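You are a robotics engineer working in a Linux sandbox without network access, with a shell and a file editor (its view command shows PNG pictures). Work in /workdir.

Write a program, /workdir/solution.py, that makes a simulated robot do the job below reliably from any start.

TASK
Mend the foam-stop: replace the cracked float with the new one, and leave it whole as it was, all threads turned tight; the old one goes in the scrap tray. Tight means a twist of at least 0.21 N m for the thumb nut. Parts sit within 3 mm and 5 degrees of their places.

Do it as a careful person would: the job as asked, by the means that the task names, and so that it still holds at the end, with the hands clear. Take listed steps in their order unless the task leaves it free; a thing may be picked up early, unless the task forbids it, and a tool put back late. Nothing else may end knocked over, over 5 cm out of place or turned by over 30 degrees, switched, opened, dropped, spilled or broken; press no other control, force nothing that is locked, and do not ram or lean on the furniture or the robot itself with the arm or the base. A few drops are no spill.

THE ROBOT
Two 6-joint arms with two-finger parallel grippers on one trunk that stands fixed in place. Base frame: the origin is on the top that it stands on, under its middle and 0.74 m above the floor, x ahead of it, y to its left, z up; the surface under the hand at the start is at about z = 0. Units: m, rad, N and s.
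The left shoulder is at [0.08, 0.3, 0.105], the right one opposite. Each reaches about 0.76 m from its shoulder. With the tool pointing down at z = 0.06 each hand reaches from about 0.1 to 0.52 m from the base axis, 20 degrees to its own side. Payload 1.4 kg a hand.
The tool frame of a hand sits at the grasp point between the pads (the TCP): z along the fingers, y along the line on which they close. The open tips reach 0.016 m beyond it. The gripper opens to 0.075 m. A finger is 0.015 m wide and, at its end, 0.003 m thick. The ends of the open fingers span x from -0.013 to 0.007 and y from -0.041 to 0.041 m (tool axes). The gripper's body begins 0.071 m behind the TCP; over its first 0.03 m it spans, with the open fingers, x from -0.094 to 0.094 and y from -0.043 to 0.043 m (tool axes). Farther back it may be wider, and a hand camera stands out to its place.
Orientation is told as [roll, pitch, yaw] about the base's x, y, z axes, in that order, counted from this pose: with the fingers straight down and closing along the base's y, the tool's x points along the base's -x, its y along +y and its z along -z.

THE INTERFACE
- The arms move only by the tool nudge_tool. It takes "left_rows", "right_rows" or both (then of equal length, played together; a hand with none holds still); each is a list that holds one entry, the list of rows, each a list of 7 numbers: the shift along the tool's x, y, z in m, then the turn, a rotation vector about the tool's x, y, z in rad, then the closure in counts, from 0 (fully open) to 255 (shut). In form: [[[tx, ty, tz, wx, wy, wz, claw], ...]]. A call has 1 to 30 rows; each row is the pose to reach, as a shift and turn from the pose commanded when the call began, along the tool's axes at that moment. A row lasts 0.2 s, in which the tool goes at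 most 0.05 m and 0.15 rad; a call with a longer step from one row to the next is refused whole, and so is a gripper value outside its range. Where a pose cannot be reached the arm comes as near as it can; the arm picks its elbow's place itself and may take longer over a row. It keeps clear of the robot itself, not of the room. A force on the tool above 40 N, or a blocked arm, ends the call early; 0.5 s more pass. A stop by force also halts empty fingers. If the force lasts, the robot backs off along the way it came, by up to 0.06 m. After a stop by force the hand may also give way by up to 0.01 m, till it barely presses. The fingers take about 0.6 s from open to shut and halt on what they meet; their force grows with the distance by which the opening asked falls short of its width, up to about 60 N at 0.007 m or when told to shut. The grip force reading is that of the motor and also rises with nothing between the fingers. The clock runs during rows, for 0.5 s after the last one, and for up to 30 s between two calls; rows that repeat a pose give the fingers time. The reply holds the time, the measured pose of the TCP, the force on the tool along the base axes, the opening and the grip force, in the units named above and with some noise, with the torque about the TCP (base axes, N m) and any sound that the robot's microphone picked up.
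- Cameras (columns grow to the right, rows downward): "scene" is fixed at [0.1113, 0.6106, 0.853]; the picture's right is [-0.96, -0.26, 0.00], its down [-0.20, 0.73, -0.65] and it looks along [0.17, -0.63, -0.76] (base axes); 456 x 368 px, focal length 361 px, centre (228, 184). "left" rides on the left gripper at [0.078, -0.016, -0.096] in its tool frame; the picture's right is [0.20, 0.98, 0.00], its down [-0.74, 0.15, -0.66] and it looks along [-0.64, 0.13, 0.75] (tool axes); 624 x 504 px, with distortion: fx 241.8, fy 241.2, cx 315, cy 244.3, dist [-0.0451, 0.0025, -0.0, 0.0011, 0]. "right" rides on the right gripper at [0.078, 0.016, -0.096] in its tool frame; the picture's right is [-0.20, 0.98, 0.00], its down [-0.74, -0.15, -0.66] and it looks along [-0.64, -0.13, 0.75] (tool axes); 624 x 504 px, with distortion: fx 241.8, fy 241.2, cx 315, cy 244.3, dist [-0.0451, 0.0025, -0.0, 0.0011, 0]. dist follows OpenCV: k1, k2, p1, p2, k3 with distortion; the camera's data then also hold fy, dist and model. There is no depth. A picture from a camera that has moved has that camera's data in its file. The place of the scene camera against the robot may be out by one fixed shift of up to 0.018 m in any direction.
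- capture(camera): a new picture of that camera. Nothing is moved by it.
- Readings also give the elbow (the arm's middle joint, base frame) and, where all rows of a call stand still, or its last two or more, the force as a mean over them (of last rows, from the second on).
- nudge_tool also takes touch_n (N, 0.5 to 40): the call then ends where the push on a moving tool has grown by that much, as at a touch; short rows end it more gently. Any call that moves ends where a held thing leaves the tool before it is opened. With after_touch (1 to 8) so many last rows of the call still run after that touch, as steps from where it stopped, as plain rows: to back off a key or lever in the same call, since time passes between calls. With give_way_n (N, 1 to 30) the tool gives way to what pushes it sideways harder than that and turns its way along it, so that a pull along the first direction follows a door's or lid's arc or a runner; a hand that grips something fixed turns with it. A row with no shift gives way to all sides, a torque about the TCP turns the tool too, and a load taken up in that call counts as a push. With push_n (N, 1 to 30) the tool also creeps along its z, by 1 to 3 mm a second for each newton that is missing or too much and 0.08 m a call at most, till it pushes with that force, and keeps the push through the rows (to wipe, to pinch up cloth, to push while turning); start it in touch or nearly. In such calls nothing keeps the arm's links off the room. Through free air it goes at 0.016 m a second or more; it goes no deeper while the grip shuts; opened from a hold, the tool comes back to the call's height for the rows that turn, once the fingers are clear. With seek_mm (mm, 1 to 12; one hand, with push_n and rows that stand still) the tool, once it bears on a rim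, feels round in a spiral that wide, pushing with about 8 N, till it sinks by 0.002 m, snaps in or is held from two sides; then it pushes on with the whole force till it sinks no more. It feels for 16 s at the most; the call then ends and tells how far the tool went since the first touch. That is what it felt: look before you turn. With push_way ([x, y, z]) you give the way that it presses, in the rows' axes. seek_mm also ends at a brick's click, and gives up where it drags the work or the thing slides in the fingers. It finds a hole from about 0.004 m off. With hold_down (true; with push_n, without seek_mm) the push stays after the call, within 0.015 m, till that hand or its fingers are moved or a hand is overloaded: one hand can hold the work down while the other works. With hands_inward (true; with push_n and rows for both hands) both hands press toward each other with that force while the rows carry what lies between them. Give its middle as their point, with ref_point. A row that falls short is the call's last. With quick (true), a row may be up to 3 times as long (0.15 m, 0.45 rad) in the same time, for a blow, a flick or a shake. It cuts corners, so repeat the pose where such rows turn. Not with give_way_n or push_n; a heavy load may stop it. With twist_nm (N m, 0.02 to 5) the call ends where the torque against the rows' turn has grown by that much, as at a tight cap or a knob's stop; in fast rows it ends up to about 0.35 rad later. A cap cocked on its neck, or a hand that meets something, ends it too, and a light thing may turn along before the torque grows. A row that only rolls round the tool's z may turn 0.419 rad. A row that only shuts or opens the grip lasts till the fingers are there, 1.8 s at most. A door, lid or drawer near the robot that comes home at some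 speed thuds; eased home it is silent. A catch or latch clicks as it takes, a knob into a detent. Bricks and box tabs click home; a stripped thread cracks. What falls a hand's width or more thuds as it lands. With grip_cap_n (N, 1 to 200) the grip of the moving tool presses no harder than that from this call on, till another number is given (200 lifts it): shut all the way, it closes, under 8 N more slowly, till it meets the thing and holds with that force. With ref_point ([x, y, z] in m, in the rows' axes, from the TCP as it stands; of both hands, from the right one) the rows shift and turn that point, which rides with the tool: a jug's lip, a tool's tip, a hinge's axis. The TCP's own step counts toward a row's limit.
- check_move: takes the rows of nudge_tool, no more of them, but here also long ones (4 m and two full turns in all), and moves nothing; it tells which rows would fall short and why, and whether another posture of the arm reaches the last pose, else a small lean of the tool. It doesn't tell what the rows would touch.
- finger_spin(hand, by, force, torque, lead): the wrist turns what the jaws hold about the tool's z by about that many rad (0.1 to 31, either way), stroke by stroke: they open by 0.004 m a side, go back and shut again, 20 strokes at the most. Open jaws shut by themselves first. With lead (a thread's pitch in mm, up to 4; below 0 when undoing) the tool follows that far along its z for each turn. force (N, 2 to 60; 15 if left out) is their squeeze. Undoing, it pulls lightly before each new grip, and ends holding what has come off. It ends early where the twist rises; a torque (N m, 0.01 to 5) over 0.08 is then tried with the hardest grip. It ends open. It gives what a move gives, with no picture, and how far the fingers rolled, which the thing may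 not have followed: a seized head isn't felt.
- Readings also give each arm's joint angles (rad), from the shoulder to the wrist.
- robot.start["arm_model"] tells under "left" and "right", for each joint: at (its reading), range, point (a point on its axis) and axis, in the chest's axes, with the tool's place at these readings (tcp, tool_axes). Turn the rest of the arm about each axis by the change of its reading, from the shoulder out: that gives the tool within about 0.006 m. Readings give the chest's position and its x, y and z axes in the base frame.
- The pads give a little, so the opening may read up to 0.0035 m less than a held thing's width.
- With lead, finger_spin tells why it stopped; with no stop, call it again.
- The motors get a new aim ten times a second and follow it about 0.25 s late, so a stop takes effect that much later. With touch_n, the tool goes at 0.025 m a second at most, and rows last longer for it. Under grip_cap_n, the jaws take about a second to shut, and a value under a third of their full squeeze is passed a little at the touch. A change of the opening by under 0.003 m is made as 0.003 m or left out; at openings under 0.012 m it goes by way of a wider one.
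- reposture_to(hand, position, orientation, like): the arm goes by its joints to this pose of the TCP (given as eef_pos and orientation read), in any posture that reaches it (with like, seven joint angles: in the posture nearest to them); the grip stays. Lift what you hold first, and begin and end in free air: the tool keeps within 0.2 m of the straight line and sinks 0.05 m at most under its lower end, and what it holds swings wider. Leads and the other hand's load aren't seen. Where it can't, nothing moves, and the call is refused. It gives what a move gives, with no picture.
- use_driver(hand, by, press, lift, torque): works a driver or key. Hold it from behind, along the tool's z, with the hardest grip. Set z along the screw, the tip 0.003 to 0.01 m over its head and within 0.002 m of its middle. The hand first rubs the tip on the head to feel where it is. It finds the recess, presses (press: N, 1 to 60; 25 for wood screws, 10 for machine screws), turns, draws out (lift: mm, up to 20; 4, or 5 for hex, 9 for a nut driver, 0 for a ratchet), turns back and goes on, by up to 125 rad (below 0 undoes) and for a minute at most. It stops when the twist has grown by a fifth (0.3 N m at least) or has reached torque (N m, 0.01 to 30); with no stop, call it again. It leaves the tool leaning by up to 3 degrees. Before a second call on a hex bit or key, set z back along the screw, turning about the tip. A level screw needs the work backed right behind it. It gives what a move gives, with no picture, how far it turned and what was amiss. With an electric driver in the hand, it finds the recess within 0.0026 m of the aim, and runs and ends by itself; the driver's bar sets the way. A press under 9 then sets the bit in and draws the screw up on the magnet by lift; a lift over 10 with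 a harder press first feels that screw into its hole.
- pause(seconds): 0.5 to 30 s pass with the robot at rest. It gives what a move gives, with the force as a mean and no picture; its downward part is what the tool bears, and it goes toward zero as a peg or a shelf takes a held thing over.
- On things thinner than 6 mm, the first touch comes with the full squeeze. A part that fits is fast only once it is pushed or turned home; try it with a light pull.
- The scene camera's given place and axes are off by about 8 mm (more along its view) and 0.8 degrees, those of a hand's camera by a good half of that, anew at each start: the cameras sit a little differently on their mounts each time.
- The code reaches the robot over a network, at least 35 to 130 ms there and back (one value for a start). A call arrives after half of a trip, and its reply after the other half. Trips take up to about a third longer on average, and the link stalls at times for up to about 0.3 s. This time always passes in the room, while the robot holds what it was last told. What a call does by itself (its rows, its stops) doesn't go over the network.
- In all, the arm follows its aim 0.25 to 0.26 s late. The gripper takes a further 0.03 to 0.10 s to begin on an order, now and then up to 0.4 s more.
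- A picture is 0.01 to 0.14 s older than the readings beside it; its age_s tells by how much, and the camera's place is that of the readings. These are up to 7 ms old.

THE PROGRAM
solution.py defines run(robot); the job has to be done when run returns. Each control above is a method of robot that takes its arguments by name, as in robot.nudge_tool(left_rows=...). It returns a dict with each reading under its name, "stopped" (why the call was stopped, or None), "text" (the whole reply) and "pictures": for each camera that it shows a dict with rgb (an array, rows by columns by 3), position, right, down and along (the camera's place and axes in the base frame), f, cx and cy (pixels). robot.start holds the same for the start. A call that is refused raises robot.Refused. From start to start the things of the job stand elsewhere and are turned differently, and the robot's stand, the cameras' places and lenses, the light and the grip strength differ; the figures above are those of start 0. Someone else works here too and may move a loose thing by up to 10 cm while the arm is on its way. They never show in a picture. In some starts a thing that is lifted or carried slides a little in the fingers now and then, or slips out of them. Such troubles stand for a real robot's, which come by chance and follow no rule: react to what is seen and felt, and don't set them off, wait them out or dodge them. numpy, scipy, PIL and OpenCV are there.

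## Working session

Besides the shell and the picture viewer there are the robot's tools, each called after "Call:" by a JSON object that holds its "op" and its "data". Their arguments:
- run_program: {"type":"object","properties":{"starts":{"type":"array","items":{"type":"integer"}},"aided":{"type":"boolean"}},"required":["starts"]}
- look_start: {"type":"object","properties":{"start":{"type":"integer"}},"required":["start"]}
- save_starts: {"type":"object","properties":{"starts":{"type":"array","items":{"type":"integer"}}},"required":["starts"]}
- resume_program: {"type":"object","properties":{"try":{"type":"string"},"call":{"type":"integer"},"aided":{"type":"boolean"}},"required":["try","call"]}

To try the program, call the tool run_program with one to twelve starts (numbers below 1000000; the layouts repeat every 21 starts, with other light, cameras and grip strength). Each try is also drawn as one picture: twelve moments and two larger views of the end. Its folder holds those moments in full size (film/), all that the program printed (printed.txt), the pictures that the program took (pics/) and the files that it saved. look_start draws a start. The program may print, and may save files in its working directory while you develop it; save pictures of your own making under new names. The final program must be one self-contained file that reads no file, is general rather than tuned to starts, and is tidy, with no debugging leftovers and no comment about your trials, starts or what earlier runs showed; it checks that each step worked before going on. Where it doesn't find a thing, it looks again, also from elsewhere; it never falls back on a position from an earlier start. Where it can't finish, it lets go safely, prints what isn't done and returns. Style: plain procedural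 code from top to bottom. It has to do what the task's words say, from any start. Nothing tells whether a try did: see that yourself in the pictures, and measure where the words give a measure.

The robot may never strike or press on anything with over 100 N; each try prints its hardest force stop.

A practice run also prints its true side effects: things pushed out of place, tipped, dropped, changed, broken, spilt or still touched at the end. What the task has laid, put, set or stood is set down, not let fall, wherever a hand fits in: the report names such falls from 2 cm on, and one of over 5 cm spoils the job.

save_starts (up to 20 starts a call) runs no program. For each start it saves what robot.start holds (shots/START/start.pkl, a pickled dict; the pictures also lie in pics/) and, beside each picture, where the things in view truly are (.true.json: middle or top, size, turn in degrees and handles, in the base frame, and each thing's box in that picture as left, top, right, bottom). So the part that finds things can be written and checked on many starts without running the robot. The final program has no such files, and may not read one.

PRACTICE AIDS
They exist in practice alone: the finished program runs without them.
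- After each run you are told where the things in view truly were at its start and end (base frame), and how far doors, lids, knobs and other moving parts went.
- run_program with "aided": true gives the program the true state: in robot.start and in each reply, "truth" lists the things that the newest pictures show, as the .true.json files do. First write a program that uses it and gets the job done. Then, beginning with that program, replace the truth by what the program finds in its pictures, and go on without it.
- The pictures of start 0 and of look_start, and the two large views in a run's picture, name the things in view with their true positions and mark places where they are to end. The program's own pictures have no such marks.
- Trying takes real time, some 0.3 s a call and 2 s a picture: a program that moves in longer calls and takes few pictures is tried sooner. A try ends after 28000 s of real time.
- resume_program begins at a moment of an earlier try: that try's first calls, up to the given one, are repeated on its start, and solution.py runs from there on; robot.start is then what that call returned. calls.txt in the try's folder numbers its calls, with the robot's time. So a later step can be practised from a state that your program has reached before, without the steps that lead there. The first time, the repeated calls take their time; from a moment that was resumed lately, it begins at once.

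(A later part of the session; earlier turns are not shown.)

```bash
cd /workdir/dev; cat p4_parts.py; cat t1.py; cat ds.py
```

```text
from p3_arm import *
# ---- cut

ROD_TOP = 0.162
TRAY = np.concatenate([lathe((7, 0), (9, 30), n=16) + [x, y, 0] for x in (-0.056, 0.056) for y in (-0.041, 0.041)])
CELLS = np.dstack(np.meshgrid(np.arange(0.2, 0.7, 0.01), np.arange(-0.65, 0.3, 0.01), 0.0, indexing="ij"))


def new_parts():
    """The loose parts, each with its origin under its middle; sizes in mm. tips are the angles from upright at
    which it can rest, seat is its height on the foam-stop, grip the height on it at which the pads take it,
    tilt the usual lean of the hand and width the opening that holds it."""
    def part(name, colour, profile, marks, tips, seat, grip, tilt, width):
        solid, (radius, height) = lathe(*profile), np.max(profile, 0) / 1000
        shapes = [(solid, colour)] * bool(colour) + [(lathe((r, z), n=96), kind) for r, z, kind in marks]
        return SimpleNamespace(name=name, colour=colour, solid=solid, shapes=shapes, radius=radius, height=height,
                               tips=np.array(tips) * DEG, seat=seat / 1000, grip=grip / 1000, tilt=tilt * DEG,
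                               width=width / 1000, pose=None, mounted=name != "new float")
    barrel = [(12.5, 0), (16.5, 5), (16.5, 35), (12.5, 40)]
    bores = [(4.5, 0, "bore"), (4.5, 40, "bore")]
    return [part("thumb nut", "dark", [(9, 0), (15.6, 8), (15.6, 19), (15, 20)],
                 [(3.5, 0, "bore"), (3.5, 20, "bore"), (9, 0, "rim"), (15, 20, "rim")],
                 [0, 180, 90, 52], 154, 15.5, 9, 31),
            part("cover", "blue", [(21, 0), (28, 7), (28, 21), (25.8, 23)], [(3.5, 0, "bore"), (3.5, 23, "bore")],
                 [0, 180, 90], 125, 16.5, 15, 55.2),
            part("chamber", None, [(26.5, 0), (26.5, 90)], [(26.7, 12, "white"), (26.7, 78, "white")],
                 [0, 90], 42, 75, 25, 51.8),
            part("old float", "ochre", barrel, bores, [0, 90], 50, 29, 45, 32.2),
            part("new float", "red", barrel, bores, [0, 90], 50, 31, 30, 32)]


def resting(part, p, heading=0.0, tip=0.0):
    """Pose of a part that rests on the surface with its middle over p, tipped toward the heading."""
    R = rot([0, 0, heading]) @ rot([0, tip, 0])
    return frame(p - R[:, 2] * [1, 1, 0] * part.height / 2 - (part.solid @ R[2]).min() * UP, R)


def lie_of(part, P):
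    """The place, heading and tip of the resting pose that is nearest to pose P."""
    tip = part.tips[np.argmin(np.abs(part.tips - np.arccos(np.clip(P[2, 2], -1, 1))))]
    return place(P, UP * part.height / 2) * [1, 1, 0], np.arctan2(P[1, 2], P[0, 2]), tip


def spot_of(part):
    return lie_of(part, part.pose)[0]


def is_level(tip):
    """Whether a part that is tipped so rests on one of its ends."""
    return abs(np.sin(tip)) < 0.1


def lies(part, turns):
    """Headings and tips in which a part may rest, with so many headings to a half turn."""
    half = np.arange(turns) * np.pi / turns
    whole = half if len(part.tips) == 2 else np.r_[half, half + np.pi]
    return [(heading, tip) for tip in part.tips for heading in ([0.0] if is_level(tip) else whole)]


def unit_shapes(job):
    """The foam-stop as it now stands."""
    nut, cover, chamber = job.parts[:3]
    return WHOLE[:3 + chamber.mounted + cover.mounted + nut.mounted]


def reach_of(job, hand, p):
    return np.linalg.norm((np.asarray(p) - foot_of(job, hand))[..., :2], axis=-1)


def unit_guesses(job, view):
    """Poses of the foam-stop, in the camera's frame, that put its lid and its body on two blue patches."""
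    patches = [(unit(to_rays(view["pic"], middle(hull))[0]), area) for hull, area in blobs(view, "blue", 150)[:10]]
    axes = view["camera"][:3, :3].T
    for (lid, lid_area), (body, body_area) in permutations(patches, 2):
        across, guesses = unit(np.cross(lid, body)), []
        if abs(across @ axes[:, 2]) > 0.2:
            continue
        for lean in np.arange(-6, 7, 2) * DEG:
            up = rot(across * lean) @ unit(axes[:, 2] - across * (across @ axes[:, 2]))
            far = np.linalg.lstsq(np.c_[lid, -body], 0.117 * up, rcond=None)[0]
            x = unit(np.cross(axes[:, 1], up))
            T = frame(far[0] * lid - 0.14 * up, np.c_[x, np.cross(up, x), up])
            W = view["camera"] @ T
            if far.min() > 0.05 and abs(W[2, 3]) < 0.04 and reach_of(job, "right", W[:3, 3]) < 0.45:
                if 0.5 < lid_area / (seen_area(view, W, LID) + 1) < 2 and body_area > 0.3 * seen_area(view, W, BODY):
                    guesses.append(T)
        if guesses:
            yield max(guesses, key=lambda T: best_shift(view, T, WHOLE[2:], 8)[1])


def guess_unit(job, view):
    """The foam-stop's pose in the picture of a hand that isn't calibrated yet, or None."""
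    plate, fits = [WHOLE[0]] + [(X, None) for X, _ in WHOLE[1:]], []
    for T in unit_guesses(job, view):
        T = fit_pose(view, WHOLE[2:], T, [0.02, 0.02, 0.02, 0.05, 0.05, 0.01], 8)["T"]
        turned = [T @ frame(R=rot([0, 0, a])) for a in np.arange(-90, 90, 6) * DEG]
        for T in sorted(turned, key=lambda T: -best_shift(view, T, plate, 6)[1])[:3]:
            fits.append(fit_pose(view, WHOLE, T, [0.02, 0.02, 0.02, 0.05, 0.05, 0.08], 6))
    fits = [f for f in fits if f["share"] > 0.6 and f["count"] >= 100]
    dbg(view, max(fits, key=lambda f: f["count"]) if fits else {}, "guess unit")
    return max(fits, key=lambda f: f["count"])["T"] if fits else None


def table_view(job, view):
    """The view with the foam-stop and whatever the hand holds marked as hidden."""
    hidden, hand = refresh(job, view)["hidden"].copy(), view["shot"]["hand"]
    for X, _ in unit_shapes(job)[2:]:
        paint(view["pic"], inv(view["camera"]) @ unit_pose(job), X, hidden, 3)
    if job.held[hand]:
        paint(view["pic"], view["tool"] @ job.held[hand][1], job.held[hand][0].solid, hidden, 8)
    return dict(view, hidden=hidden)


def fit_resting(view, part, P, search):
    """Fits a part that rests near pose P. Returns how well it fits (0: not at all) and its pose."""
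    heading, tip = lie_of(part, P)[1:]
    axes = np.kron(np.eye(2), P[:3, :3].T)
    doubt = [0.008, 0.008, 0.001] + ([0.01, 0.01, 1e-4] if is_level(tip) else [0.03, 0.03, 0.25])
    fit = fit_pose(view, part.shapes, inv(view["camera"]) @ P, axes @ np.diag(doubt) ** 2 @ axes.T, search)
    F = view["camera"] @ fit["T"]
    found = resting(part, *lie_of(part, F))
    off = place(F, UP * part.height / 2) - place(found, UP * part.height / 2)
    _, uv, n = outline(view["pic"], fit["T"], part.solid)
    FITS.append((fit, tip, off))
    if fit["share"] < 0.5 or fit["count"] < 22 or abs(off[2]) > 0.007:
        return 0.0, None
    around = (uv + 5 * n)[in_sight(view, uv + 5 * n)]
    if len(around) == 0 or sample(view["maps"]["wood"], around[None]).mean() < 0.4:
        return 0.0, None
    return fit["share"] * np.sqrt(fit["count"]), found


def blob_guesses(job, view, part):
    """Resting poses that put the part on a patch of its colour."""
    done = []
    for hull, area in sum((blobs(view, part.colour, 70, level) for level in (0.55, 0.3, 0.8)), []):
        p = at_height(view, middle(hull), part.height / 2)[0] * [1, 1, 0]
        if reach_of(job, view["shot"]["hand"], p) > 0.65 or any(np.linalg.norm(p - o) < 0.005 for o in done):
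            continue
        if not 0.45 < area / (seen_area(view, resting(part, p), part.solid) + 1) < 1.6:
            continue
        done.append(p)
        scored = []
        for heading, tip in lies(part, 6):
            z = place(resting(part, p, heading, tip), part.solid)[:, 2].mean()
            P = resting(part, at_height(view, middle(hull), z)[0] * [1, 1, 0], heading, tip)
            scored.append((best_shift(view, inv(view["camera"]) @ P, part.shapes[:1], 4)[1], tip, P))
        for tip in part.tips:
            yield from [s[2] for s in sorted(scored, key=lambda s: -s[0]) if s[1] == tip][:3]


def ring_guesses(job, view, part):
    """Resting poses in which the chamber's white rings lie on thin bright lines."""
    white, foot = view["maps"]["white"], foot_of(job, view["shot"]["hand"])
    lines = np.clip(cv2.morphologyEx(white, cv2.MORPH_TOPHAT, np.ones((7, 7), np.uint8)) - 0.15, 0, 0.4)
    lines = cv2.GaussianBlur(cv2.dilate(lines * (view["hidden"] == 0), np.ones((3, 3), np.uint8)), (0, 0), 1.5)
    grid = np.arange(-0.6, 0.6, 0.004)
    spots = foot + np.dstack(np.meshgrid(grid, grid, 0.0)).reshape(-1, 3)
    uv = pixels_of(view, spots + 0.03 * UP)
    busy = sample(cv2.blur(lines, (41, 41)), uv.reshape(len(grid), -1, 2)).ravel()
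    spots = spots[in_sight(view, uv) & (reach_of(job, view["shot"]["hand"], spots) < 0.6) & (busy > 0.002)][:30000]
    rings, found = lathe(*[(26.7, z) for z in (12, 78, 4, 22, 68, 86)], n=14), []
    for heading, tip in lies(part, 14) if len(spots) else []:
        uv = pixels_of(view, spots[:, None] + place(resting(part, np.zeros(3), heading, tip), rings))
        seen = (sample(lines, uv) * in_sight(view, uv)).reshape(len(spots), 6, -1).mean(2)
        score = seen[:, :2].mean(1) + seen[:, :2].min(1) - 2 * seen[:, 2:].mean(1)
        for _ in range(3):
            found.append((score.max(), resting(part, spots[np.argmax(score)], heading, tip)))
            score[np.linalg.norm(spots - spots[np.argmax(score)], axis=1) < 0.03] = 0
    return [P for score, P in sorted(found, key=lambda f: -f[0])[:10] if score > 0.03]


def spot_part(job, view, part):
    """The pose in which a picture shows a part resting on the table, or None."""
    view = table_view(job, view)
    FITS.clear()
    fits = [fit_resting(view, part, P, 6) for P in (blob_guesses if part.colour else ring_guesses)(job, view, part)]
    if part.pose is not None:
        score, P = fit_resting(view, part, part.pose, 14)
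        fits.append((1.05 * score, P))
    dbg(view, max([f[0] for f in FITS], key=lambda f: f["share"] * np.sqrt(f["count"]), default={}), part.name)
    return max(fits, key=lambda f: f[0], default=(0, None))[1]


def spot_tray(job, view):
    """The scrap tray's pose as a picture shows it, or None."""
    view = table_view(job, view)
    for hull, area in blobs(view, "red", 800):
        centre, _, angle = cv2.minAreaRect(at_height(view, hull, 0.02)[:, :2].astype(np.float32))
        p = np.r_[centre, 0]
        if reach_of(job, "left", p) > 0.6 or not 0.4 < area / (seen_area(view, frame(p), TRAY) + 1) < 1.6:
            continue
        fits = [fit_pose(view, [(TRAY, "red")], inv(view["camera"]) @ frame(p, rot([0, 0, (angle + a) * DEG])),
                         [0.02, 0.02, 0.003, 0.02, 0.02, 0.3], 12) for a in (0, 90, 30, 60, 120, 150)]
        fit = max(fits, key=lambda f: f["count"])
        dbg(view, fit, "tray")
        if fit["share"] > 0.5 and fit["count"] >= 40:
            return view["camera"] @ fit["T"]
    return None
from ds import *
import time,multiprocessing as mp
from PIL import Image,ImageDraw
name=sys.argv[1]
def one(d):
    job,shots=load(d); part=[p for p in job.parts if p.name==name][0]; res=[]
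    for k,s in enumerate(shots):
        if s['tag'] not in ('out','near '+name): continue
        v=view_of(job,s); t=s['truth'].get(TN[name])
        if part.mounted: continue
        t0=time.time(); P=spot_part(job,v,part); dt=time.time()-t0
        vis=False; dist=0
        if t:
            c=np.array(t['centre']); tv=table_view(job,v)
            vis=in_sight(tv,pixels_of(v,c+box([-12,12],[-12,12],[-8,8]))).mean()>0.9; dist=np.linalg.norm(c-v['camera'][:3,3])
        fs=[f for f in S.FITS if P is None or np.linalg.norm((v['camera']@f[0]['T']-P)[:3,3])<0.01]
        best=max(fs,key=lambda f:f[0]['share']*np.sqrt(f[0]['count']),default=None)
        b="sh %.2f n %d tip %.0f dz %.1f"%(best[0]["share"],best[0]["count"],best[1]/DEG,best[2][2]*1000) if best else ''
        if P is None: r='miss' if vis and dist<0.5 else 'none'; e=0
        else:
            p,h,tip=lie_of(part,P); e=np.linalg.norm(p[:2]-t['centre'][:2])*1000 if t else 999
            tt=t['tilt'] if t else 0
            if len(part.tips)==2: tt=min(tt,180-tt)
            r='FALSE' if e>30 else 'tip' if abs(tip/DEG-tt)>25 else 'ok'
        im=None
        if r not in('ok','none'):
            u=pixels_of(v,(place(P,UP*part.height/2) if P is not None else c)[None])[0]; w=70 if name=='chamber' else 40
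            im=Image.fromarray(s['pic']['rgb']).crop((int(u[0])-w,int(u[1])-w,int(u[0])+w,int(u[1])+w)).resize((240,240),Image.BICUBIC); D=ImageDraw.Draw(im)
            if best and 'dbg' in best[0]:
                for q,g in zip(*best[0]['dbg'][:2]):
                    q=(q+0.5-np.array([int(u[0])-w,int(u[1])-w]))*120/w; D.ellipse([q[0]-1,q[1]-1,q[0]+1,q[1]+1],fill=(0,255,0) if g else (255,0,255))
            im=im.rotate(180); D=ImageDraw.Draw(im); D.text((2,2),'%s %s %d %s d%.2f\n%s'%(r,d[-2:],k,s['tag'][:4],dist,b),fill=(255,255,0))
        res.append((r,s['tag'][:4],e,best[0]['share'] if best else 0,dt,im))
    return res
with mp.Pool(2) as p: R=sum(p.map(one,RUNS),[])
from collections import Counter
print(name,dict(Counter((r[1],r[0]) for r in R)), 'time',max(r[4] for r in R))
for tag in ('near','out'):
    a=np.array([r[2:4] for r in R if r[0]=='ok' and r[1]==tag]); print(tag,'err',np.percentile(a[:,0],[50,90,100]),'share',np.percentile(a[:,1],[0,10,50]))
T=[r[5] for r in sorted(R,key=lambda r:r[0],reverse=True) if r[5]]
if len(T)>32: T=T[:16]+T[16::max(1,(len(T)-16)//16)][:16]
W=Image.new('RGB',(240*8,240*max(1,(len(T)+7)//8)))
for k,im in enumerate(T): W.paste(im,(k%8*240,k//8*240))
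W.save('/tmp/%s.png'%name.replace(' ','_'))
import pickle,glob,sys
sys.path.insert(0,'/workdir')
import solution as S
from solution import *
S.dbg=lambda *a:None
S.log=lambda *a:None
TN={"cover":"chamber cover","chamber":"clear chamber","old float":"cracked float","thumb nut":"thumb nut","new float":"new float"}
def load(d):
    job=SimpleNamespace(**pickle.load(open(d+'/end.pkl','rb')))
    job.parts=new_parts(); job.held={"left":None,"right":None}
    out=[]
    for tag,pic,shot,opening,truth,mounted in pickle.load(open(d+'/shots.pkl','rb')):
        out.append(dict(tag=tag,pic=pic,shot=shot,opening=opening,truth={t['name']:t for t in truth if 'centre' in t},mounted=mounted))
    return job,out
def view_of(job,s):
    v=make_view(s['pic']); v['shot']=s['shot']; v['opening']=s['opening']
    for p,m in zip(job.parts,s['mounted']): p.mounted=m
    return refresh(job,v)
RUNS=['/workdir/runs/016_start%d'%k for k in (0,1,3,4,7,9,10,12,14,16)]
```

```bash
cd /workdir/dev; cat p5_job.py
```

```text
from p4_parts import *
# ---- cut

CARRY = ROD_TOP + 0.012
NUT_SEAT = 0.148
THREAD_TURNS = 6.4
STROKE = 1.9
LEAST_TWIST = 0.21
WANTED_TWIST = 0.36

# Views that calibrate an arm on the foam-stop: height, tilt, distance back, turn and roll of the hand.
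VIEWS = {"right": [(0.21, 22, 0.05, 0, 0), (0.15, 30, 0.08, 0, 0), (0.14, 8, 0.07, 0, -30), (0.2, 15, 0.03, 0, 40),
                   (0.195, 10, 0, 0, -40), (0.195, 10, 0, 0, 0)],
         "left": [(0.19, 15, 0.15, 0, 0), (0.15, 30, 0.11, 0, 25), (0.15, 30, 0.11, 0, -25)]}

# Points all over the hand and its camera, in the tool's frame.
HAND = np.concatenate([box(np.linspace(x0, x1, 2 + (x1 - x0) // 20), np.linspace(-y, y, 2 + y // 10), [z])
                       for z, x0, x1, y in [(16, -9, 6, 36), (-8, -14, 7, 41), (-40, -19, 13, 55), (-70, -25, 20, 70),
                                            (-70, -94, 94, 45), (-100, -94, 100, 45), (-125, 50, 100, 45)]])


class Lost(Exception):
    """The part in hand has left the fingers."""


def check_held(job, hand):
    if job.held[hand] and abs(job.reply[hand + "_opening"] - job.held[hand][0].width) > 0.005:
        state(job, hand, "LOST"); extra(job)
        raise Lost


def leaned(job, hand, T):
    """The pose, leaned away from the arm's foot as far as the wrist needs to reach it."""
    across = np.cross(T[:3, 3] - foot_of(job, hand), UP)
    for lean in np.arange(0, 40, 2) * DEG:
        L = frame(T[:3, 3], rot(unit(across) * lean) @ T[:3, :3])
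        if reachable(job, hand, frame(0.001 * UP) @ L):
            return L
    return T


def go(job, hand, goal, **options):
    """Moves through free air and makes sure that the hand got there with what it holds."""
    goal = leaned(job, hand, goal)
    for _ in range(3):
        stopped = move(job, hand, goal, **options)
        if stopped:
            state(job, hand, "STOPPED")
        check_held(job, hand)
        if np.linalg.norm(gap(tool(job, hand), goal)[:3]) < 0.012:
            return
        state(job, hand, "SHORT of %s" % (goal[:3, 3] * 1000))
    raise GiveUp("the %s hand can't get to where it has to go" % hand)


def feel(job, hand, goal, near=0.003):
    """Goes up or down gently till the hand is near the goal or is held back; returns the height still to go."""
    for _ in range(5):
        before = tool(job, hand)[2, 3]
        move(job, hand, goal, pace=0.005, touch_n=6)
        state(job, hand, "feel %.1f" % (goal[2, 3] * 1000))
        check_held(job, hand)
        now = tool(job, hand)[2, 3]
        if abs(goal[2, 3] - now) < near or abs(now - before) < 0.003:
            break
    return abs(goal[2, 3] - now)


def raised(T, z):
    return frame([0, 0, z - T[2, 3]]) @ T


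def polar(job, hand, heading, reach, z=0.0):
    return foot_of(job, hand) + [reach * np.cos(heading), reach * np.sin(heading), z]


def rise(job, hand, z=0.2):
    """Lifts the hand straight up, above everything on the table."""
    T = tool(job, hand)
    if T[2, 3] < z - 0.015:
        tilt = np.arccos(-T[2, 2])
        if T[2, 3] < 0.1:
            go(job, hand, raised(T, 0.14), pace=0.02)
        go(job, hand, facing(job, hand, [T[0, 3], T[1, 3], z], max(tilt, 12 * DEG)), pace=0.02)


def lookout(job, hand, heading, reach=0.2):
    rise(job, hand)
    go(job, hand, facing(job, hand, polar(job, hand, heading, reach, 0.21), 16 * DEG))
    return look(job, hand)


def upright(job, hand, p, turn=0.0):
    """Pose of an upright part at p, with its x along the hand's heading."""
    return frame(p, rot([0, 0, heading_to(job, hand, p) + turn]))


def grip_pose(job, hand, part, p, turn=0.0):
    """Tool pose that takes a part which stands at p."""
    return facing(job, hand, p + part.grip * UP, part.tilt, turn=turn) @ frame(-PAD)


def carrying(job, hand, p):
    """Tool pose that holds the part upright at p."""
    return upright(job, hand, p) @ inv(job.held[hand][1])


def held_at(job, hand):
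    return (tool(job, hand) @ job.held[hand][1])[:3, 3]


def grasp(job, hand, part, pose):
    """Shuts the fingers on a part that has this pose; tells whether they hold it."""
    opening = set_claw(job, hand, 255, grip_cap_n=25)
    state(job, hand, "shut on " + part.name)
    if abs(opening - part.width) > 0.004:
        set_claw(job, hand, 0)
        return False
    G = inv(tool(job, hand)) @ pose
    G[1, 3] = 0
    job.held[hand] = (part, G)
    return True


def release(job, hand):
    part, job.held[hand] = job.held[hand][0], None
    open_to(job, hand, part.width + 0.018)


def find_unit(job):
    """Looks round for the foam-stop with the right hand's camera."""
    for heading, reach in [(25, 0.19), (50, 0.19), (0, 0.19), (35, 0.15), (-30, 0.19), (30, 0.25), (-60, 0.19)]:
        view = lookout(job, "right", heading * DEG, reach)
        sight_fingers(job, view)
        T = guess_unit(job, view)
        if T is not None:
            U = view["camera"] @ T
            job.unit = frame([U[0, 3], U[1, 3], 0], rot([0, 0, np.arctan2(U[1, 0], U[0, 0])]))
            if sight(job, view, "unit", WHOLE, start=T):
                return
    raise GiveUp("the foam-stop wasn't found")


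def learn_arm(job, hand):
    """Looks at the foam-stop from several sides to learn where this hand truly is."""
    good = 0
    for z, tilt, back, turn, roll in VIEWS[hand] * 2:
        p = unit_pose(job)[:3, 3] + z * UP
        go(job, hand, facing(job, hand, p, tilt * DEG, back, 0, turn * DEG, roll * DEG))
        view = look(job, hand)
        sight_fingers(job, view)
        good += see_unit(job, view) is not None
        if good == len(VIEWS[hand]):
            break
    y = job.fix[SLOT[hand]]
    log(hand, 'unit', unit_pose(job)[:3, 3] * 1000, 'dq', y[:6] / DEG, 'cam', y[6:9] * 1000, y[9:12] / DEG)
    if good < 3:
        raise GiveUp("the %s hand's camera can't make out the foam-stop" % hand)


def find_part(job, part, views=()):
    """Finds a part on the table, in the given pictures or else by looking round."""
    first = 0.0 if part.at is None else heading_to(job, "right", part.at) / DEG
    places = [(first, 0.2), (-40, 0.2), (55, 0.2), (10, 0.15), (-75, 0.17), (-25, 0.15), (20, 0.3), (-25, 0.3)]
    for view in list(views) + places:
        if not isinstance(view, dict):
            view = lookout(job, "right", view[0] * DEG, view[1])
        p = spot_part(job, view, part)
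        if p is not None:
            part.at = p
            log("  found", part.name, p * 1000); tr(job, part)
            return
    raise GiveUp("the %s wasn't found standing on the table" % part.name)


def clearance(job, T, part):
    """How far the hand at pose T stays from the foam-stop and from the other parts on the table."""
    U, P = unit_pose(job), place(T, HAND)
    posts = [(U[:3, 3], 0.032, 0.168)] + [(place(U, [0, y, 0]), 0.02, 0.032) for y in (-0.045, 0.045)]
    posts += [(o.at, o.radius, o.height) for o in job.parts if o is not part and o.at is not None]
    return min(np.maximum(np.linalg.norm(P[:, :2] - p[:2], axis=1) - r, P[:, 2] - top).min() for p, r, top in posts)


def can_reach(job, hand, poses):
    read, q, rows = read_pose(job.reply, hand), None, []
    for T in poses:
        T, q, _ = as_read(job, hand, T, q)
        rows.append([*map(float, gap(read, T)), job.claw[hand]])
    return not job.robot.check_move(**{hand + "_rows": [rows]}).get(hand + " hand would fall short")


def choose_turn(job, hand, part):
    """The side from which the hand can take a part off the table with the most room."""
    def cost(turn):
        return abs(turn) + 150 * max(0.0, 0.025 - clearance(job, grip_pose(job, hand, part, part.at, turn), part))
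    inward = unit(foot_of(job, hand) - part.at) * 0.008 - 0.002 * UP
    for turn in sorted(np.arange(-70, 71, 10) * DEG, key=cost):
        G = grip_pose(job, hand, part, part.at, turn)
        if clearance(job, G, part) > 0 and can_reach(job, hand, [raised(G, 0.15), frame(inward) @ G]):
            log("  turn", turn / DEG, "clear", clearance(job, G, part))
            return turn
    raise GiveUp("the %s stands where the hand can't take it" % part.name)


def pick_up(job, part):
    """Takes a part from the table with the right hand and lifts it above the rod's tip."""
    hand = "right"
    for _ in range(6):
        rise(job, hand)
        turn = choose_turn(job, hand, part)
        G = grip_pose(job, hand, part, part.at, turn)
        claw = claw_for(part.width + 0.032)
        go(job, hand, raised(grip_pose(job, hand, part, part.at), 0.195), claw=claw)
        if turn:
            go(job, hand, raised(G, 0.15))
        go(job, hand, frame(0.04 * UP) @ G)
        view = look(job, hand)
        p = fit_standing(view, part, part.at, 0.006, 16)
        log(part.name, "seen at", None if p is None else p * 1000); tr(job, part)
        if p is None:
            find_part(job, part, [view])
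            continue
        part.at = p
        G = grip_pose(job, hand, part, p, turn)
        settle(job, hand, frame(0.025 * UP) @ G, within=0.003, tries=2)
        feel(job, hand, G)
        settle(job, hand, G, within=0.0015, tries=2, touch_n=6)
        if not grasp(job, hand, part, upright(job, hand, p, turn)):
            continue
        part.at = None
        job.last_seen = p
        if turn:
            go(job, hand, raised(tool(job, hand), 0.15), pace=0.02)
        go(job, hand, carrying(job, hand, p + CARRY * UP), pace=0.02)
        return
    raise GiveUp("the %s couldn't be picked up" % part.name)


def take_off(job, hand, part):
    """Takes a part on the foam-stop and lifts it clear of the rod; tells whether it came off."""
    U = unit_pose(job)
    if np.linalg.norm(tool(job, hand)[:2, 3] - U[:2, 3]) > 0.01:
        rise(job, hand)
        z, back = (0.195, 0.0) if hand == "right" else (0.12, 0.06)
        go(job, hand, facing(job, hand, U[:3, 3] + z * UP, part.tilt, back), claw=claw_for(part.width + 0.028))
        seen = see_unit(job, look(job, hand))
        U = unit_pose(job) if seen is None else seen
    p = place(U, part.seat * UP)
    G = grip_pose(job, hand, part, p)
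    move(job, hand, G, pace=0.012)
    settle(job, hand, G, within=0.001, tries=3)
    if not grasp(job, hand, part, upright(job, hand, p)):
        return False
    if feel(job, hand, carrying(job, hand, place(U, CARRY * UP)), 0.005) > 0.009:
        feel(job, hand, G)
        release(job, hand)
        return False
    part.mounted = False
    tr(job, part)
    return True


def free_spots(job, part):
    """Places on the right arm's outer side that keep the other parts and the way to them free."""
    taken = [o.at for o in job.parts if o.at is not None]
    if part.height > 0.05:
        taken += [p + 0.1 * unit(foot_of(job, "right") - p) for p in taken]
    for reach in (0.235, 0.3):
        for heading in np.arange(0, -95, -3) * DEG:
            p = polar(job, "right", heading, reach)
            room = clearance(job, grip_pose(job, "right", part, p), part)
            if room > 0.015 and all(np.linalg.norm(p - o) > 0.1 for o in taken):
                yield p


def set_down(job, hand, p):
    """Lowers the held part onto the surface at p and lets go."""
    go(job, hand, carrying(job, hand, p + 0.012 * UP), pace=0.015)
    if feel(job, hand, carrying(job, hand, p - 0.004 * UP), 0.0055) > 0.012:
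        raise GiveUp("something is in the way under the %s" % job.held[hand][0].name)
    p = np.r_[held_at(job, hand)[:2], p[2]]
    release(job, hand)
    return p


def put_aside(job, part):
    """Sets the part in the right hand on a bare place of the table."""
    hand, blocked = "right", []
    for p in free_spots(job, part):
        if any(np.linalg.norm(p - b) < 0.05 for b in blocked):
            continue
        go(job, hand, carrying(job, hand, p + CARRY * UP))
        go(job, hand, carrying(job, hand, p + 0.065 * UP))
        view = look(job, hand)
        see_held(job, hand, view)
        if is_bare(job, view, p, 0.045):
            part.at = set_down(job, hand, p)
            go(job, hand, frame(0.045 * UP) @ tool(job, hand), pace=0.015)
            view = look(job, hand)
            p = fit_standing(view, part, part.at, 0.004, 10)
            tr(job, part)
            if p is None:
                find_part(job, part, [view])
            else:
                part.at = p
            return
        blocked.append(p)
        go(job, hand, carrying(job, hand, p + CARRY * UP))
    raise GiveUp("there is no free place for the %s" % part.name)


def is_seated(job, view, part, z):
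    """Whether the picture shows the part on the foam-stop with its underside at height z."""
    U = see_unit(job, view)
    U = unit_pose(job) if U is None else U
    fit = fit_pose(view, part.shapes, inv(view["camera"]) @ U @ frame(z * UP), [7e-4, 7e-4, 0.005, 0.015, 0.015, 1e-4], 8)
    dbg(view, fit, "seated " + part.name)
    off = (inv(U) @ view["camera"] @ fit["T"])[:3, 3] - z * UP
    log("     seated", part.name, off * 1000); tr(job, part)
    return fit["share"] > 0.45 and fit["count"] >= 20 and np.linalg.norm(off) < 0.003


def thread_on(job, part):
    """Lowers the part in the right hand over the rod onto its seat and lets go."""
    hand = "right"
    mouth = 0.05 if part.name == "chamber" else ROD_TOP
    go(job, hand, carrying(job, hand, place(unit_pose(job), CARRY * UP)))
    for miss in [(0, 0), (0, 0), (1.5, 0), (-1.5, 0), (0, 1.5), (0, -1.5), (3, 0), (-3, 0)]:
        go(job, hand, carrying(job, hand, place(unit_pose(job), max(mouth + 0.009, 0.1) * UP)), pace=0.012)
        view = look(job, hand)
        U = see_unit(job, view)
        see_held(job, hand, view)
        tr(job, part)
        U = unit_pose(job) if U is None else U
        U = frame(upright(job, hand, U[:3, 3])[:3, :3] @ [*miss, 0] / 1000) @ U
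        for z in ([0.012] if mouth < 0.1 else []) + [0.005, 0.002, -0.002]:
            move(job, hand, carrying(job, hand, place(U, (mouth + z) * UP)), pace=0.005, touch_n=6)
            check_held(job, hand)
            log("     off", (held_at(job, hand) - place(U, (mouth + z) * UP)) * 1000, job.reply["stopped"])
        slack = 0.012 if part.name == "new float" else 0.0062
        if feel(job, hand, carrying(job, hand, place(U, (part.seat - 0.002) * UP)), 0.0035) < slack:
            release(job, hand)
            part.mounted = True
            return
    raise GiveUp("the %s doesn't go onto the foam-stop" % part.name)


def look_at_unit(job, part):
    """A picture of the foam-stop from where this part shows well."""
    rise(job, "right")
    p = unit_pose(job)[:3, 3] + 0.195 * UP
    go(job, "right", facing(job, "right", p, 20 * DEG, 0.03))
    return look(job, "right")


def nut_pose(job):
    """Tool pose round the nut's head, as upright as the arm allows."""
    p = unit_pose(job)[:3, 3] + 0.162 * UP
    for tilt in np.arange(0, 10, 0.5) * DEG:
        G = facing(job, "right", p, tilt) @ frame(-PAD)
        if reachable(job, "right", frame(0.001 * UP) @ G):
            return G
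    raise GiveUp("the hand can't stand upright over the thumb nut")


def rolled(job, G):
    return gap(G, tool(job, "right"))[5]


def roll_rows(by, claw, sink=0.0):
    n = max(1, int(np.ceil(abs(by) / 0.41)))
    return [[0, 0, sink * k / n, 0, 0, by * k / n, claw] for k in range(n + 1)]


def regrip(job, G, roll, force):
    """Opens round the nut, rolls the wrist back to this angle and grips again."""
    open_to(job, "right", 0.044)
    send(job, "right", roll_rows(roll - rolled(job, G), claw_for(0.044))[1:])
    if np.linalg.norm(gap(G, tool(job, "right"))[:3]) > 0.0015:
        settle(job, "right", G @ frame(R=rot([0, 0, rolled(job, G)])), within=0.0012, tries=2)
    if abs(set_claw(job, "right", 255, grip_cap_n=force) - job.parts[0].width) > 0.004:
        raise GiveUp("the thumb nut isn't between the fingers")


def stroke(job, G, way, force, **options):
    """Turns the nut as far as the wrist goes, 1 to do it up and -1 to undo it; returns the turns made."""
    regrip(job, G, -way * STROKE, force)
    before = rolled(job, G)
    send(job, "right", roll_rows(way * STROKE - before, 255, way * 0.0006)[1:], **options)
    state(job, "right", "stroke %.2f..%.2f" % (before, rolled(job, G)))
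    return abs(rolled(job, G) - before) / (2 * np.pi)


def twist(job):
    return -np.dot(job.reply["right_moment"], tool(job, "right")[:3, 2])


def remove_nut(job):
    """Undoes the thumb nut till it lifts off."""
    nut, G, turns = job.parts[0], nut_pose(job), 0.0
    for extra_turns in (0, 1, 2, 4, 6):
        settle(job, "right", G, pace=0.012, claw=claw_for(0.044))
        while turns < THREAD_TURNS + extra_turns:
            turns += max(0.1, stroke(job, G, -1, 25 if turns else 60))
        open_to(job, "right", 0.044)
        send(job, "right", roll_rows(-rolled(job, G), claw_for(0.044)))
        if take_off(job, "right", nut):
            return
    raise GiveUp("the thumb nut doesn't come off")


def tighten_nut(job):
    """Runs the thumb nut down and tightens it; returns the twist that was felt."""
    G, turns, idle, most = nut_pose(job), 0.0, [0.04], 0.0
    settle(job, "right", G, pace=0.012)
    while turns < 2 * THREAD_TURNS:
        turns += max(0.1, stroke(job, G, 1, 20, twist_nm=0.12))
        if not job.reply["stopped"] and (len(idle) < 4 or twist(job) < np.median(idle) + 0.12):
            idle.append(twist(job))
            continue
        regrip(job, G, -0.8, 200)
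        for _ in range(16):
            send(job, "right", [[0, 0, 0, 0, 0, 0.08, 255]] * 3)
            felt = twist(job) - max(0.0, np.median(idle))
            log("     twist %.2f at %.2f" % (felt, rolled(job, G))); tr(job, job.parts[0])
            most = max(most, felt)
            if felt > WANTED_TWIST or felt < most - 0.15:
                break
        if most > LEAST_TWIST + 0.07:
            break
    set_claw(job, "right", claw_for(0.05))
    move(job, "right", G)
    return most


def scrap(job, part):
    """Sets the part in the left hand into the scrap tray."""
    hand = "left"
    for heading, reach in [(0, 0.26), (-25, 0.26), (25, 0.26), (0, 0.34), (50, 0.26), (0, 0.18), (-45, 0.2)] * 2:
        p = spot_tray(job, lookout(job, hand, heading * DEG, reach))
        if p is None:
            continue
        go(job, hand, carrying(job, hand, p + 0.09 * UP + 0.05 * unit(foot_of(job, hand) - p)))
        p = spot_tray(job, look(job, hand))
        log("  tray", p); truth(job, "scrap tray")
        if p is not None:
            go(job, hand, carrying(job, hand, p + 0.05 * UP))
            p = set_down(job, hand, p + 0.004 * UP)
            view = lookout(job, hand, heading_to(job, hand, p), reach_of(job, hand, p) - 0.06)
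            seen = fit_standing(view, part, p, 0.006, 10)
            log("  in tray", seen); tr(job, part)
            return
    raise GiveUp("the scrap tray wasn't found")


def run(robot):
    job = new_job(robot)
    nut, cover, chamber, old, new = job.parts
    try:
        find_unit(job)
        learn_arm(job, "right")
        find_part(job, new, job.views[::-1])
        rise(job, "right")
        go(job, "right", facing(job, "right", unit_pose(job)[:3, 3] + 0.195 * UP, 10 * DEG))
        keep(job, "found")
        remove_nut(job)
        put_aside(job, nut)
        for part in (cover, chamber):
            if not take_off(job, "right", part):
                raise GiveUp("the %s doesn't come off" % part.name)
            put_aside(job, part)
        rise(job, "right")
        rise(job, "left")
        go(job, "left", facing(job, "left", polar(job, "left", 0, 0.27, 0.2), 20 * DEG))
        learn_arm(job, "left")
        if not take_off(job, "left", old):
            raise GiveUp("the old float doesn't come off")
        scrap(job, old)
        keep(job, "apart")
        for part in (new, chamber, cover, nut):
            pick_up(job, part)
            thread_on(job, part)
            if part is not nut and not is_seated(job, look_at_unit(job, part), part, part.seat):
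                log("NOT SEATED")
        log("TWIST", tighten_nut(job))
        log("NUT SEATED", is_seated(job, look_at_unit(job, nut), nut, NUT_SEAT))
        lookout(job, "right", -30 * DEG)
        print("done")
    except (GiveUp, Lost, robot.Refused) as why:
        print("not done:", repr(why))
        extra(job)
        keep(job, "failed")
        for i in range(2):
            job.reply = robot.pause(seconds=1)
            extra(job)
            for c in ("scene", "right", "left"):
                r = robot.capture(camera=c)
                log(c, [(t["name"], t["centre"], t["tilt"]) for t in r.get("truth", []) if "centre" in t])
```

```bash
cd /workdir/dev; cat old/p4_parts.py; ls /workdir/runs | tail -40; cat e8.py
```

```text
from p3_arm import *
# ---- cut

ROD_TOP = 0.162
PAD = np.array([0.0, 0.0, 0.005])
TRAY = np.concatenate([lathe((7, 0), (9, 30), n=16) + [x, y, 0] for x in (-0.056, 0.056) for y in (-0.041, 0.041)])


def new_parts():
    """The loose parts, each with its origin under its middle. seat is its height on the foam-stop, grip the
    height on it at which the pads take it, tilt the lean of the hand and width the opening that holds it."""
    def part(name, shapes, radius, height, seat, grip, tilt, width):
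        return SimpleNamespace(name=name, shapes=shapes, body=lathe((radius, 0), (radius, height), n=24),
                               radius=radius / 1000, height=height / 1000, seat=seat / 1000, grip=grip / 1000,
                               tilt=tilt * DEG, width=width / 1000, at=None, mounted=name != "new float")
    barrel = lathe((12.5, 0), (16.5, 5), (16.5, 35), (12.5, 40))
    nut = [(lathe((15.6, 8), (15.6, 19), (15, 20)), "dark"), (lathe((3.3, 20)), "bore")]
    cover = [(lathe((28, 7), (28, 21), (25.8, 23)), "blue"), (lathe((3.5, 23)), "bore")]
    rings = [(lathe((26.7, 12), n=96), "white"), (lathe((26.7, 78), n=96), "white")]
    return [part("thumb nut", nut, 16, 20, 154, 15.5, 9, 31),
            part("cover", cover, 28, 23, 125, 16.5, 15, 55.2),
            part("chamber", rings, 26.5, 90, 42, 75, 25, 51.8),
            part("old float", [(barrel, "dull")], 16.5, 40, 50, 29, 45, 32.2),
            part("new float", [(barrel, "red"), (lathe((4.5, 40)), "bore")], 16.5, 40, 50, 31, 30, 32)]


def unit_shapes(job):
    """The foam-stop as it now stands."""
    nut, cover, chamber = job.parts[:3]
    return WHOLE[:3 + chamber.mounted + cover.mounted + nut.mounted]


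def reach_of(job, hand, p):
    return np.linalg.norm((np.asarray(p) - foot_of(job, hand))[:2])


def unit_guesses(job, view):
    """Poses of the foam-stop, in the camera's frame, that put its lid and its body on two blue patches."""
    patches = [(unit(to_rays(view["pic"], middle(hull))[0]), area) for hull, area in blobs(view, "blue", 150)[:10]]
    axes = view["camera"][:3, :3].T
    for (lid, lid_area), (body, body_area) in permutations(patches, 2):
        across, guesses = unit(np.cross(lid, body)), []
        if abs(across @ axes[:, 2]) > 0.2:
            continue
        for lean in np.arange(-6, 7, 2) * DEG:
            up = rot(across * lean) @ unit(axes[:, 2] - across * (across @ axes[:, 2]))
            far = np.linalg.lstsq(np.c_[lid, -body], 0.117 * up, rcond=None)[0]
            x = unit(np.cross(axes[:, 1], up))
            T = frame(far[0] * lid - 0.14 * up, np.c_[x, np.cross(up, x), up])
            W = view["camera"] @ T
            if far.min() > 0.05 and abs(W[2, 3]) < 0.04 and reach_of(job, "right", W[:3, 3]) < 0.45:
                if 0.5 < lid_area / (seen_area(view, W, LID) + 1) < 2 and body_area > 0.3 * seen_area(view, W, BODY):
                    guesses.append(T)
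        if guesses:
            yield max(guesses, key=lambda T: best_shift(view, T, WHOLE[2:], 8)[1])


def guess_unit(job, view):
    """The foam-stop's pose in the picture of a hand that isn't calibrated yet, or None."""
    plate, fits = [WHOLE[0]] + [(X, None) for X, _ in WHOLE[1:]], []
    for T in unit_guesses(job, view):
        T = fit_pose(view, WHOLE[2:], T, [0.02, 0.02, 0.02, 0.05, 0.05, 0.01], 8)["T"]
        turned = [T @ frame(R=rot([0, 0, a])) for a in np.arange(-90, 90, 6) * DEG]
        for T in sorted(turned, key=lambda T: -best_shift(view, T, plate, 6)[1])[:3]:
            fits.append(fit_pose(view, WHOLE, T, [0.02, 0.02, 0.02, 0.05, 0.05, 0.08], 6))
    fits = [f for f in fits if f["share"] > 0.6 and f["count"] >= 100]
    dbg(view, max(fits, key=lambda f: f["count"]) if fits else {}, "guess unit")
    return max(fits, key=lambda f: f["count"])["T"] if fits else None


def fit_standing(view, part, p, doubt, search):
    """Where a part stands that is expected near p, and how much of its outline shows that; or None."""
    spread = [doubt, doubt, 0.001, 0.01, 0.01, 1e-4]
    fit = fit_pose(view, part.shapes, inv(view["camera"]) @ frame(p), spread, search)
    dbg(view, fit, part.name)
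    found = (view["camera"] @ fit["T"])[:3, 3]
    if fit["share"] > 0.6 and fit["count"] >= 25 and abs(found[2] - p[2]) < 0.004:
        return found
    return None


def ring_spots(view, part, near, radius):
    """The places round near at which the chamber's white rings show best."""
    grid = np.arange(-radius, radius, 0.002)
    spots = np.stack(np.meshgrid(grid + near[0], grid + near[1]), -1).reshape(-1, 1, 2)
    eye = view["camera"][:2, 3] - spots
    a = np.arctan2(eye[..., 1], eye[..., 0]) + np.linspace(-1.2, 1.2, 14)
    scores = []
    for X, _ in part.shapes:
        uv = pixels_of(view, np.dstack([spots + part.radius * np.dstack([np.cos(a), np.sin(a)]), 0 * a + X[0, 2]]))
        t = np.gradient(uv, axis=1)
        n = t[..., ::-1] * [1, -1] / (np.linalg.norm(t, axis=2, keepdims=True) + 1e-9)
        scores.append((np.minimum(contrast(view, "white", uv, n), 0.3) * in_sight(view, uv)).mean(1))
    score, found = np.sum(scores, 0) + np.min(scores, 0), []
    while len(found) < 3 and score.max() > 0.1:
        found.append(np.r_[spots[np.argmax(score), 0], 0])
        score[np.linalg.norm(spots[:, 0] - found[-1][:2], axis=1) < 0.02] = 0
    return found


def without_unit(job, view):
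    """The view with the foam-stop and whatever the hand holds marked as hidden."""
    hidden, hand = view["hidden"].copy(), view["shot"]["hand"]
    for X, _ in unit_shapes(job)[2:]:
        paint(view["pic"], inv(view["camera"]) @ unit_pose(job), X, hidden, 4)
    if job.held[hand]:
        paint(view["pic"], view["tool"] @ job.held[hand][1], job.held[hand][0].body, hidden, 4)
    return dict(view, hidden=hidden)


def spot_part(job, view, part):
    """Where a picture shows a part standing on the table, or None."""
    view = without_unit(job, refresh(job, view))
    X, colour = part.shapes[0]
    if colour == "white":
        guesses = ring_spots(view, part, part.at, 0.15)
    else:
        z = X[:, 2].mean()
        guesses = [(at_height(view, middle(hull), z)[0] - z * UP, area) for hull, area in blobs(view, colour, 80)]
        guesses = [p for p, area in guesses if 0.55 < area / (seen_area(view, frame(p), X) + 1) < 1.45]
    for p in guesses:
        if 0.09 < reach_of(job, "right", p) < 0.52:
            found = fit_standing(view, part, p, 0.008, 6)
            if found is not None:
                return found
    return None


def spot_tray(job, view):
    """The scrap tray's middle as a picture shows it, or None."""
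    view = without_unit(job, refresh(job, view))
    for hull, area in blobs(view, "red", 800):
        centre, _, angle = cv2.minAreaRect(at_height(view, hull, 0.02)[:, :2].astype(np.float32))
        p = np.r_[centre, 0]
        if reach_of(job, "left", p) > 0.6 or not 0.4 < area / (seen_area(view, frame(p), TRAY) + 1) < 1.6:
            continue
        fits = [fit_pose(view, [(TRAY, "red")], inv(view["camera"]) @ frame(p, rot([0, 0, (angle + a) * DEG])),
                         [0.02, 0.02, 0.003, 0.02, 0.02, 0.3], 12) for a in (0, 90, 30, 60, 120, 150)]
        fit = max(fits, key=lambda f: f["count"])
        dbg(view, fit, "tray")
        if fit["share"] > 0.5 and fit["count"] >= 40:
            return (view["camera"] @ fit["T"])[:3, 3] * [1, 1, 0]
    return None


def is_bare(job, view, p, radius):
    """Whether the table shows nothing but its own colour round p."""
    view = without_unit(job, view)
    grid = np.linspace(-1, 1, 21)
    disc = np.array([[x, y, 0] for x in grid for y in grid if x * x + y * y <= 1])
    wide, near = pixels_of(view, p + 0.15 * disc), pixels_of(view, p + radius * disc)
    wide, near = wide[in_sight(view, wide)], near[in_sight(view, near)]
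    if len(near) < 0.4 * len(disc):
        return False
    wood = np.median(sample(view["hue"], wide[None])[0], 0)
    odd = (np.abs(sample(view["hue"], near[None])[0] - wood) > [0.2, 0.12]).any(1)
    log("     bare", p * 1000, len(near), odd.mean(), wood)
    return odd.mean() < 0.03


def see_held(job, hand, view):
    """Fits the held part in the hand's picture and notes how it lies in the fingers."""
    part, G = job.held[hand]
    fit = fit_pose(view, part.shapes, view["tool"] @ G, [0.003, 0.0005, 0.004, 0.01, 0.06, 1e-4], 16)
    dbg(view, fit, "held " + part.name)
    log("     in hand shift", gap(G, inv(view["tool"]) @ fit["T"]) * [1e3, 1e3, 1e3, 57.3, 57.3, 57.3])
    if fit["share"] < 0.5 or fit["count"] < 25:
        return False
    job.held[hand] = (part, inv(view["tool"]) @ fit["T"])
    return True


def see_unit(job, view):
    """The foam-stop's pose as this very picture shows it, or None."""
    held = job.held[view["shot"]["hand"]]
    if held:
        paint(view["pic"], view["tool"] @ held[1], held[0].body, view["hidden"], 4)
    fit = sight(job, view, "unit", unit_shapes(job), least=60)
    refresh(job, view)
    return view["camera"] @ fit["T"] if fit else None
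003_start10
004_start0
005_start0
006_start0
007_start0
008_start0
009_start0
010_start0
011_start1
011_start3
012_start1
012_start3
013_start11
013_start12
013_start13
013_start15
013_start16
013_start2
013_start4
013_start5
013_start6
013_start7
013_start8
013_start9
014_start11
014_start2
015_start2
016_start0
016_start1
016_start10
016_start11
016_start12
016_start14
016_start16
016_start2
016_start3
016_start4
016_start7
016_start9
017_start2

ALL = {}
def note(job):
    for t in job.reply.get("truth", []):
        if "centre" in t:
            ALL[t["name"]] = t
def snap(job, hand, tag):
    r = job.robot.capture(camera=hand)
    pic = r["pictures"][hand]
    read = read_pose(job.reply, hand)
    shot = {"hand": hand, "read": read, "mount": inv(read) @ camera_pose(pic), "stance": posture(job, hand, joints(job, hand))}
    for t in r.get("truth", []):
        if "centre" in t: ALL[t["name"]] = t
    SHOTS.append((tag, pic, shot, job.reply[hand + "_opening"], r.get("truth", []), [p.mounted for p in job.parts]))
SHOTS = []
NAMES = {"cover": "chamber cover", "chamber": "clear chamber", "old float": "cracked float"}
def drop(job, hand, part, heading, reach, z):
    p = polar(job, hand, heading * DEG, reach)
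    go(job, hand, carrying(job, hand, p + CARRY * UP))
    go(job, hand, carrying(job, hand, p + z * UP))
    job.held[hand] = None
    send(job, hand, [[0, 0.002, 0, 0, 0, 0, 0], [0, 0.008, 0, 0, 0, 0, 0], [0, 0.014, 0, 0, 0, 0, 0]])
    rise(job, hand)
    for k in range(2):
        job.reply = job.robot.pause(seconds=4)
        for c in ("scene", hand):
            for t in job.robot.capture(camera=c).get("truth", []):
                if "centre" in t: ALL[t["name"]] = t
        t = ALL[NAMES.get(part.name, part.name)]
        log("DROP", part.name, "z", z, "from", p * 1000, "to", t["centre"], t["yaw"], t["tilt"])
    c = np.array(t["centre"]) * [1, 1, 0]
    if 0.14 < reach_of(job, hand, c) < 0.5:
        for z, tilt, back, turn in [(0.16, 16, 0.03, 0), (0.09, 0, -0.04, 0), (0.08, 30, 0, 0), (0.07, 10, 0, 60), (0.1, -30, 0, 80)]:
            T = facing(job, hand, c + z * UP, tilt * DEG, back, turn=turn * DEG)
            if reachable(job, hand, T) and clearance(job, T, part) > 0.01 and c[0] < 0.36:
                try:
                    go(job, hand, raised(T, 0.15)); go(job, hand, T); snap(job, hand, "near " + part.name)
                    go(job, hand, raised(T, 0.15))
                except GiveUp:
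                    pass
    rise(job, hand)

def run(robot):
    job = new_job(robot)
    nut, cover, chamber, old, new = job.parts
    rng = np.random.default_rng(int(robot.start["right_eef_pos"][2] * 1e5))
    try:
        find_unit(job)
        learn_arm(job, "right")
        find_part(job, new, job.views[::-1])
        rise(job, "right")
        go(job, "right", facing(job, "right", unit_pose(job)[:3, 3] + 0.195 * UP, 10 * DEG))
        keep(job, "found")
        for part, hand, h, r in [(nut, "right", -60, 0.25), (cover, "right", -35, 0.25), (chamber, "right", -5, 0.24), (old, "left", -50, 0.38), (new, "right", -20, 0.26)]:
            try:
                if part is nut:
                    remove_nut(job)
                elif part is new:
                    find_part(job, new)
                    pick_up(job, part)
                else:
                    if part is old:
                        rise(job, "right"); go(job, "right", facing(job, "right", polar(job, "right", -0.3, 0.22, 0.2), 20 * DEG))
                        rise(job, "left")
                        go(job, "left", facing(job, "left", polar(job, "left", 0, 0.27, 0.2), 20 * DEG))
                        learn_arm(job, "left")
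                    if not take_off(job, hand, part):
                        raise GiveUp("stuck")
                drop(job, hand, part, h, r, rng.choice([0.174, 0.174, 0.12]))
            except Lost:
                job.held[hand] = None; part.mounted = False
                log("SLIP", part.name)
                set_claw(job, hand, 0); rise(job, hand)
            if part is old:
                go(job, "left", facing(job, "left", polar(job, "left", 0, 0.27, 0.2), 20 * DEG))
        for hand, hs in (("right", (60, 20, -20, -60, -100)), ("left", (-60, -20, 20))):
            for h in hs:
                for r in (0.17, 0.28):
                    try:
                        go(job, hand, facing(job, hand, polar(job, hand, h * DEG, r, 0.21), 16 * DEG)); snap(job, hand, "out")
                    except GiveUp:
                        pass
            go(job, hand, facing(job, hand, polar(job, hand, -0.5 if hand == "right" else 0, 0.22, 0.21), 16 * DEG))
    except (GiveUp, Lost, robot.Refused) as why:
        print("not done:", repr(why))
    keep(job, "end")
    pickle.dump(SHOTS, open("shots.pkl", "wb"))
```

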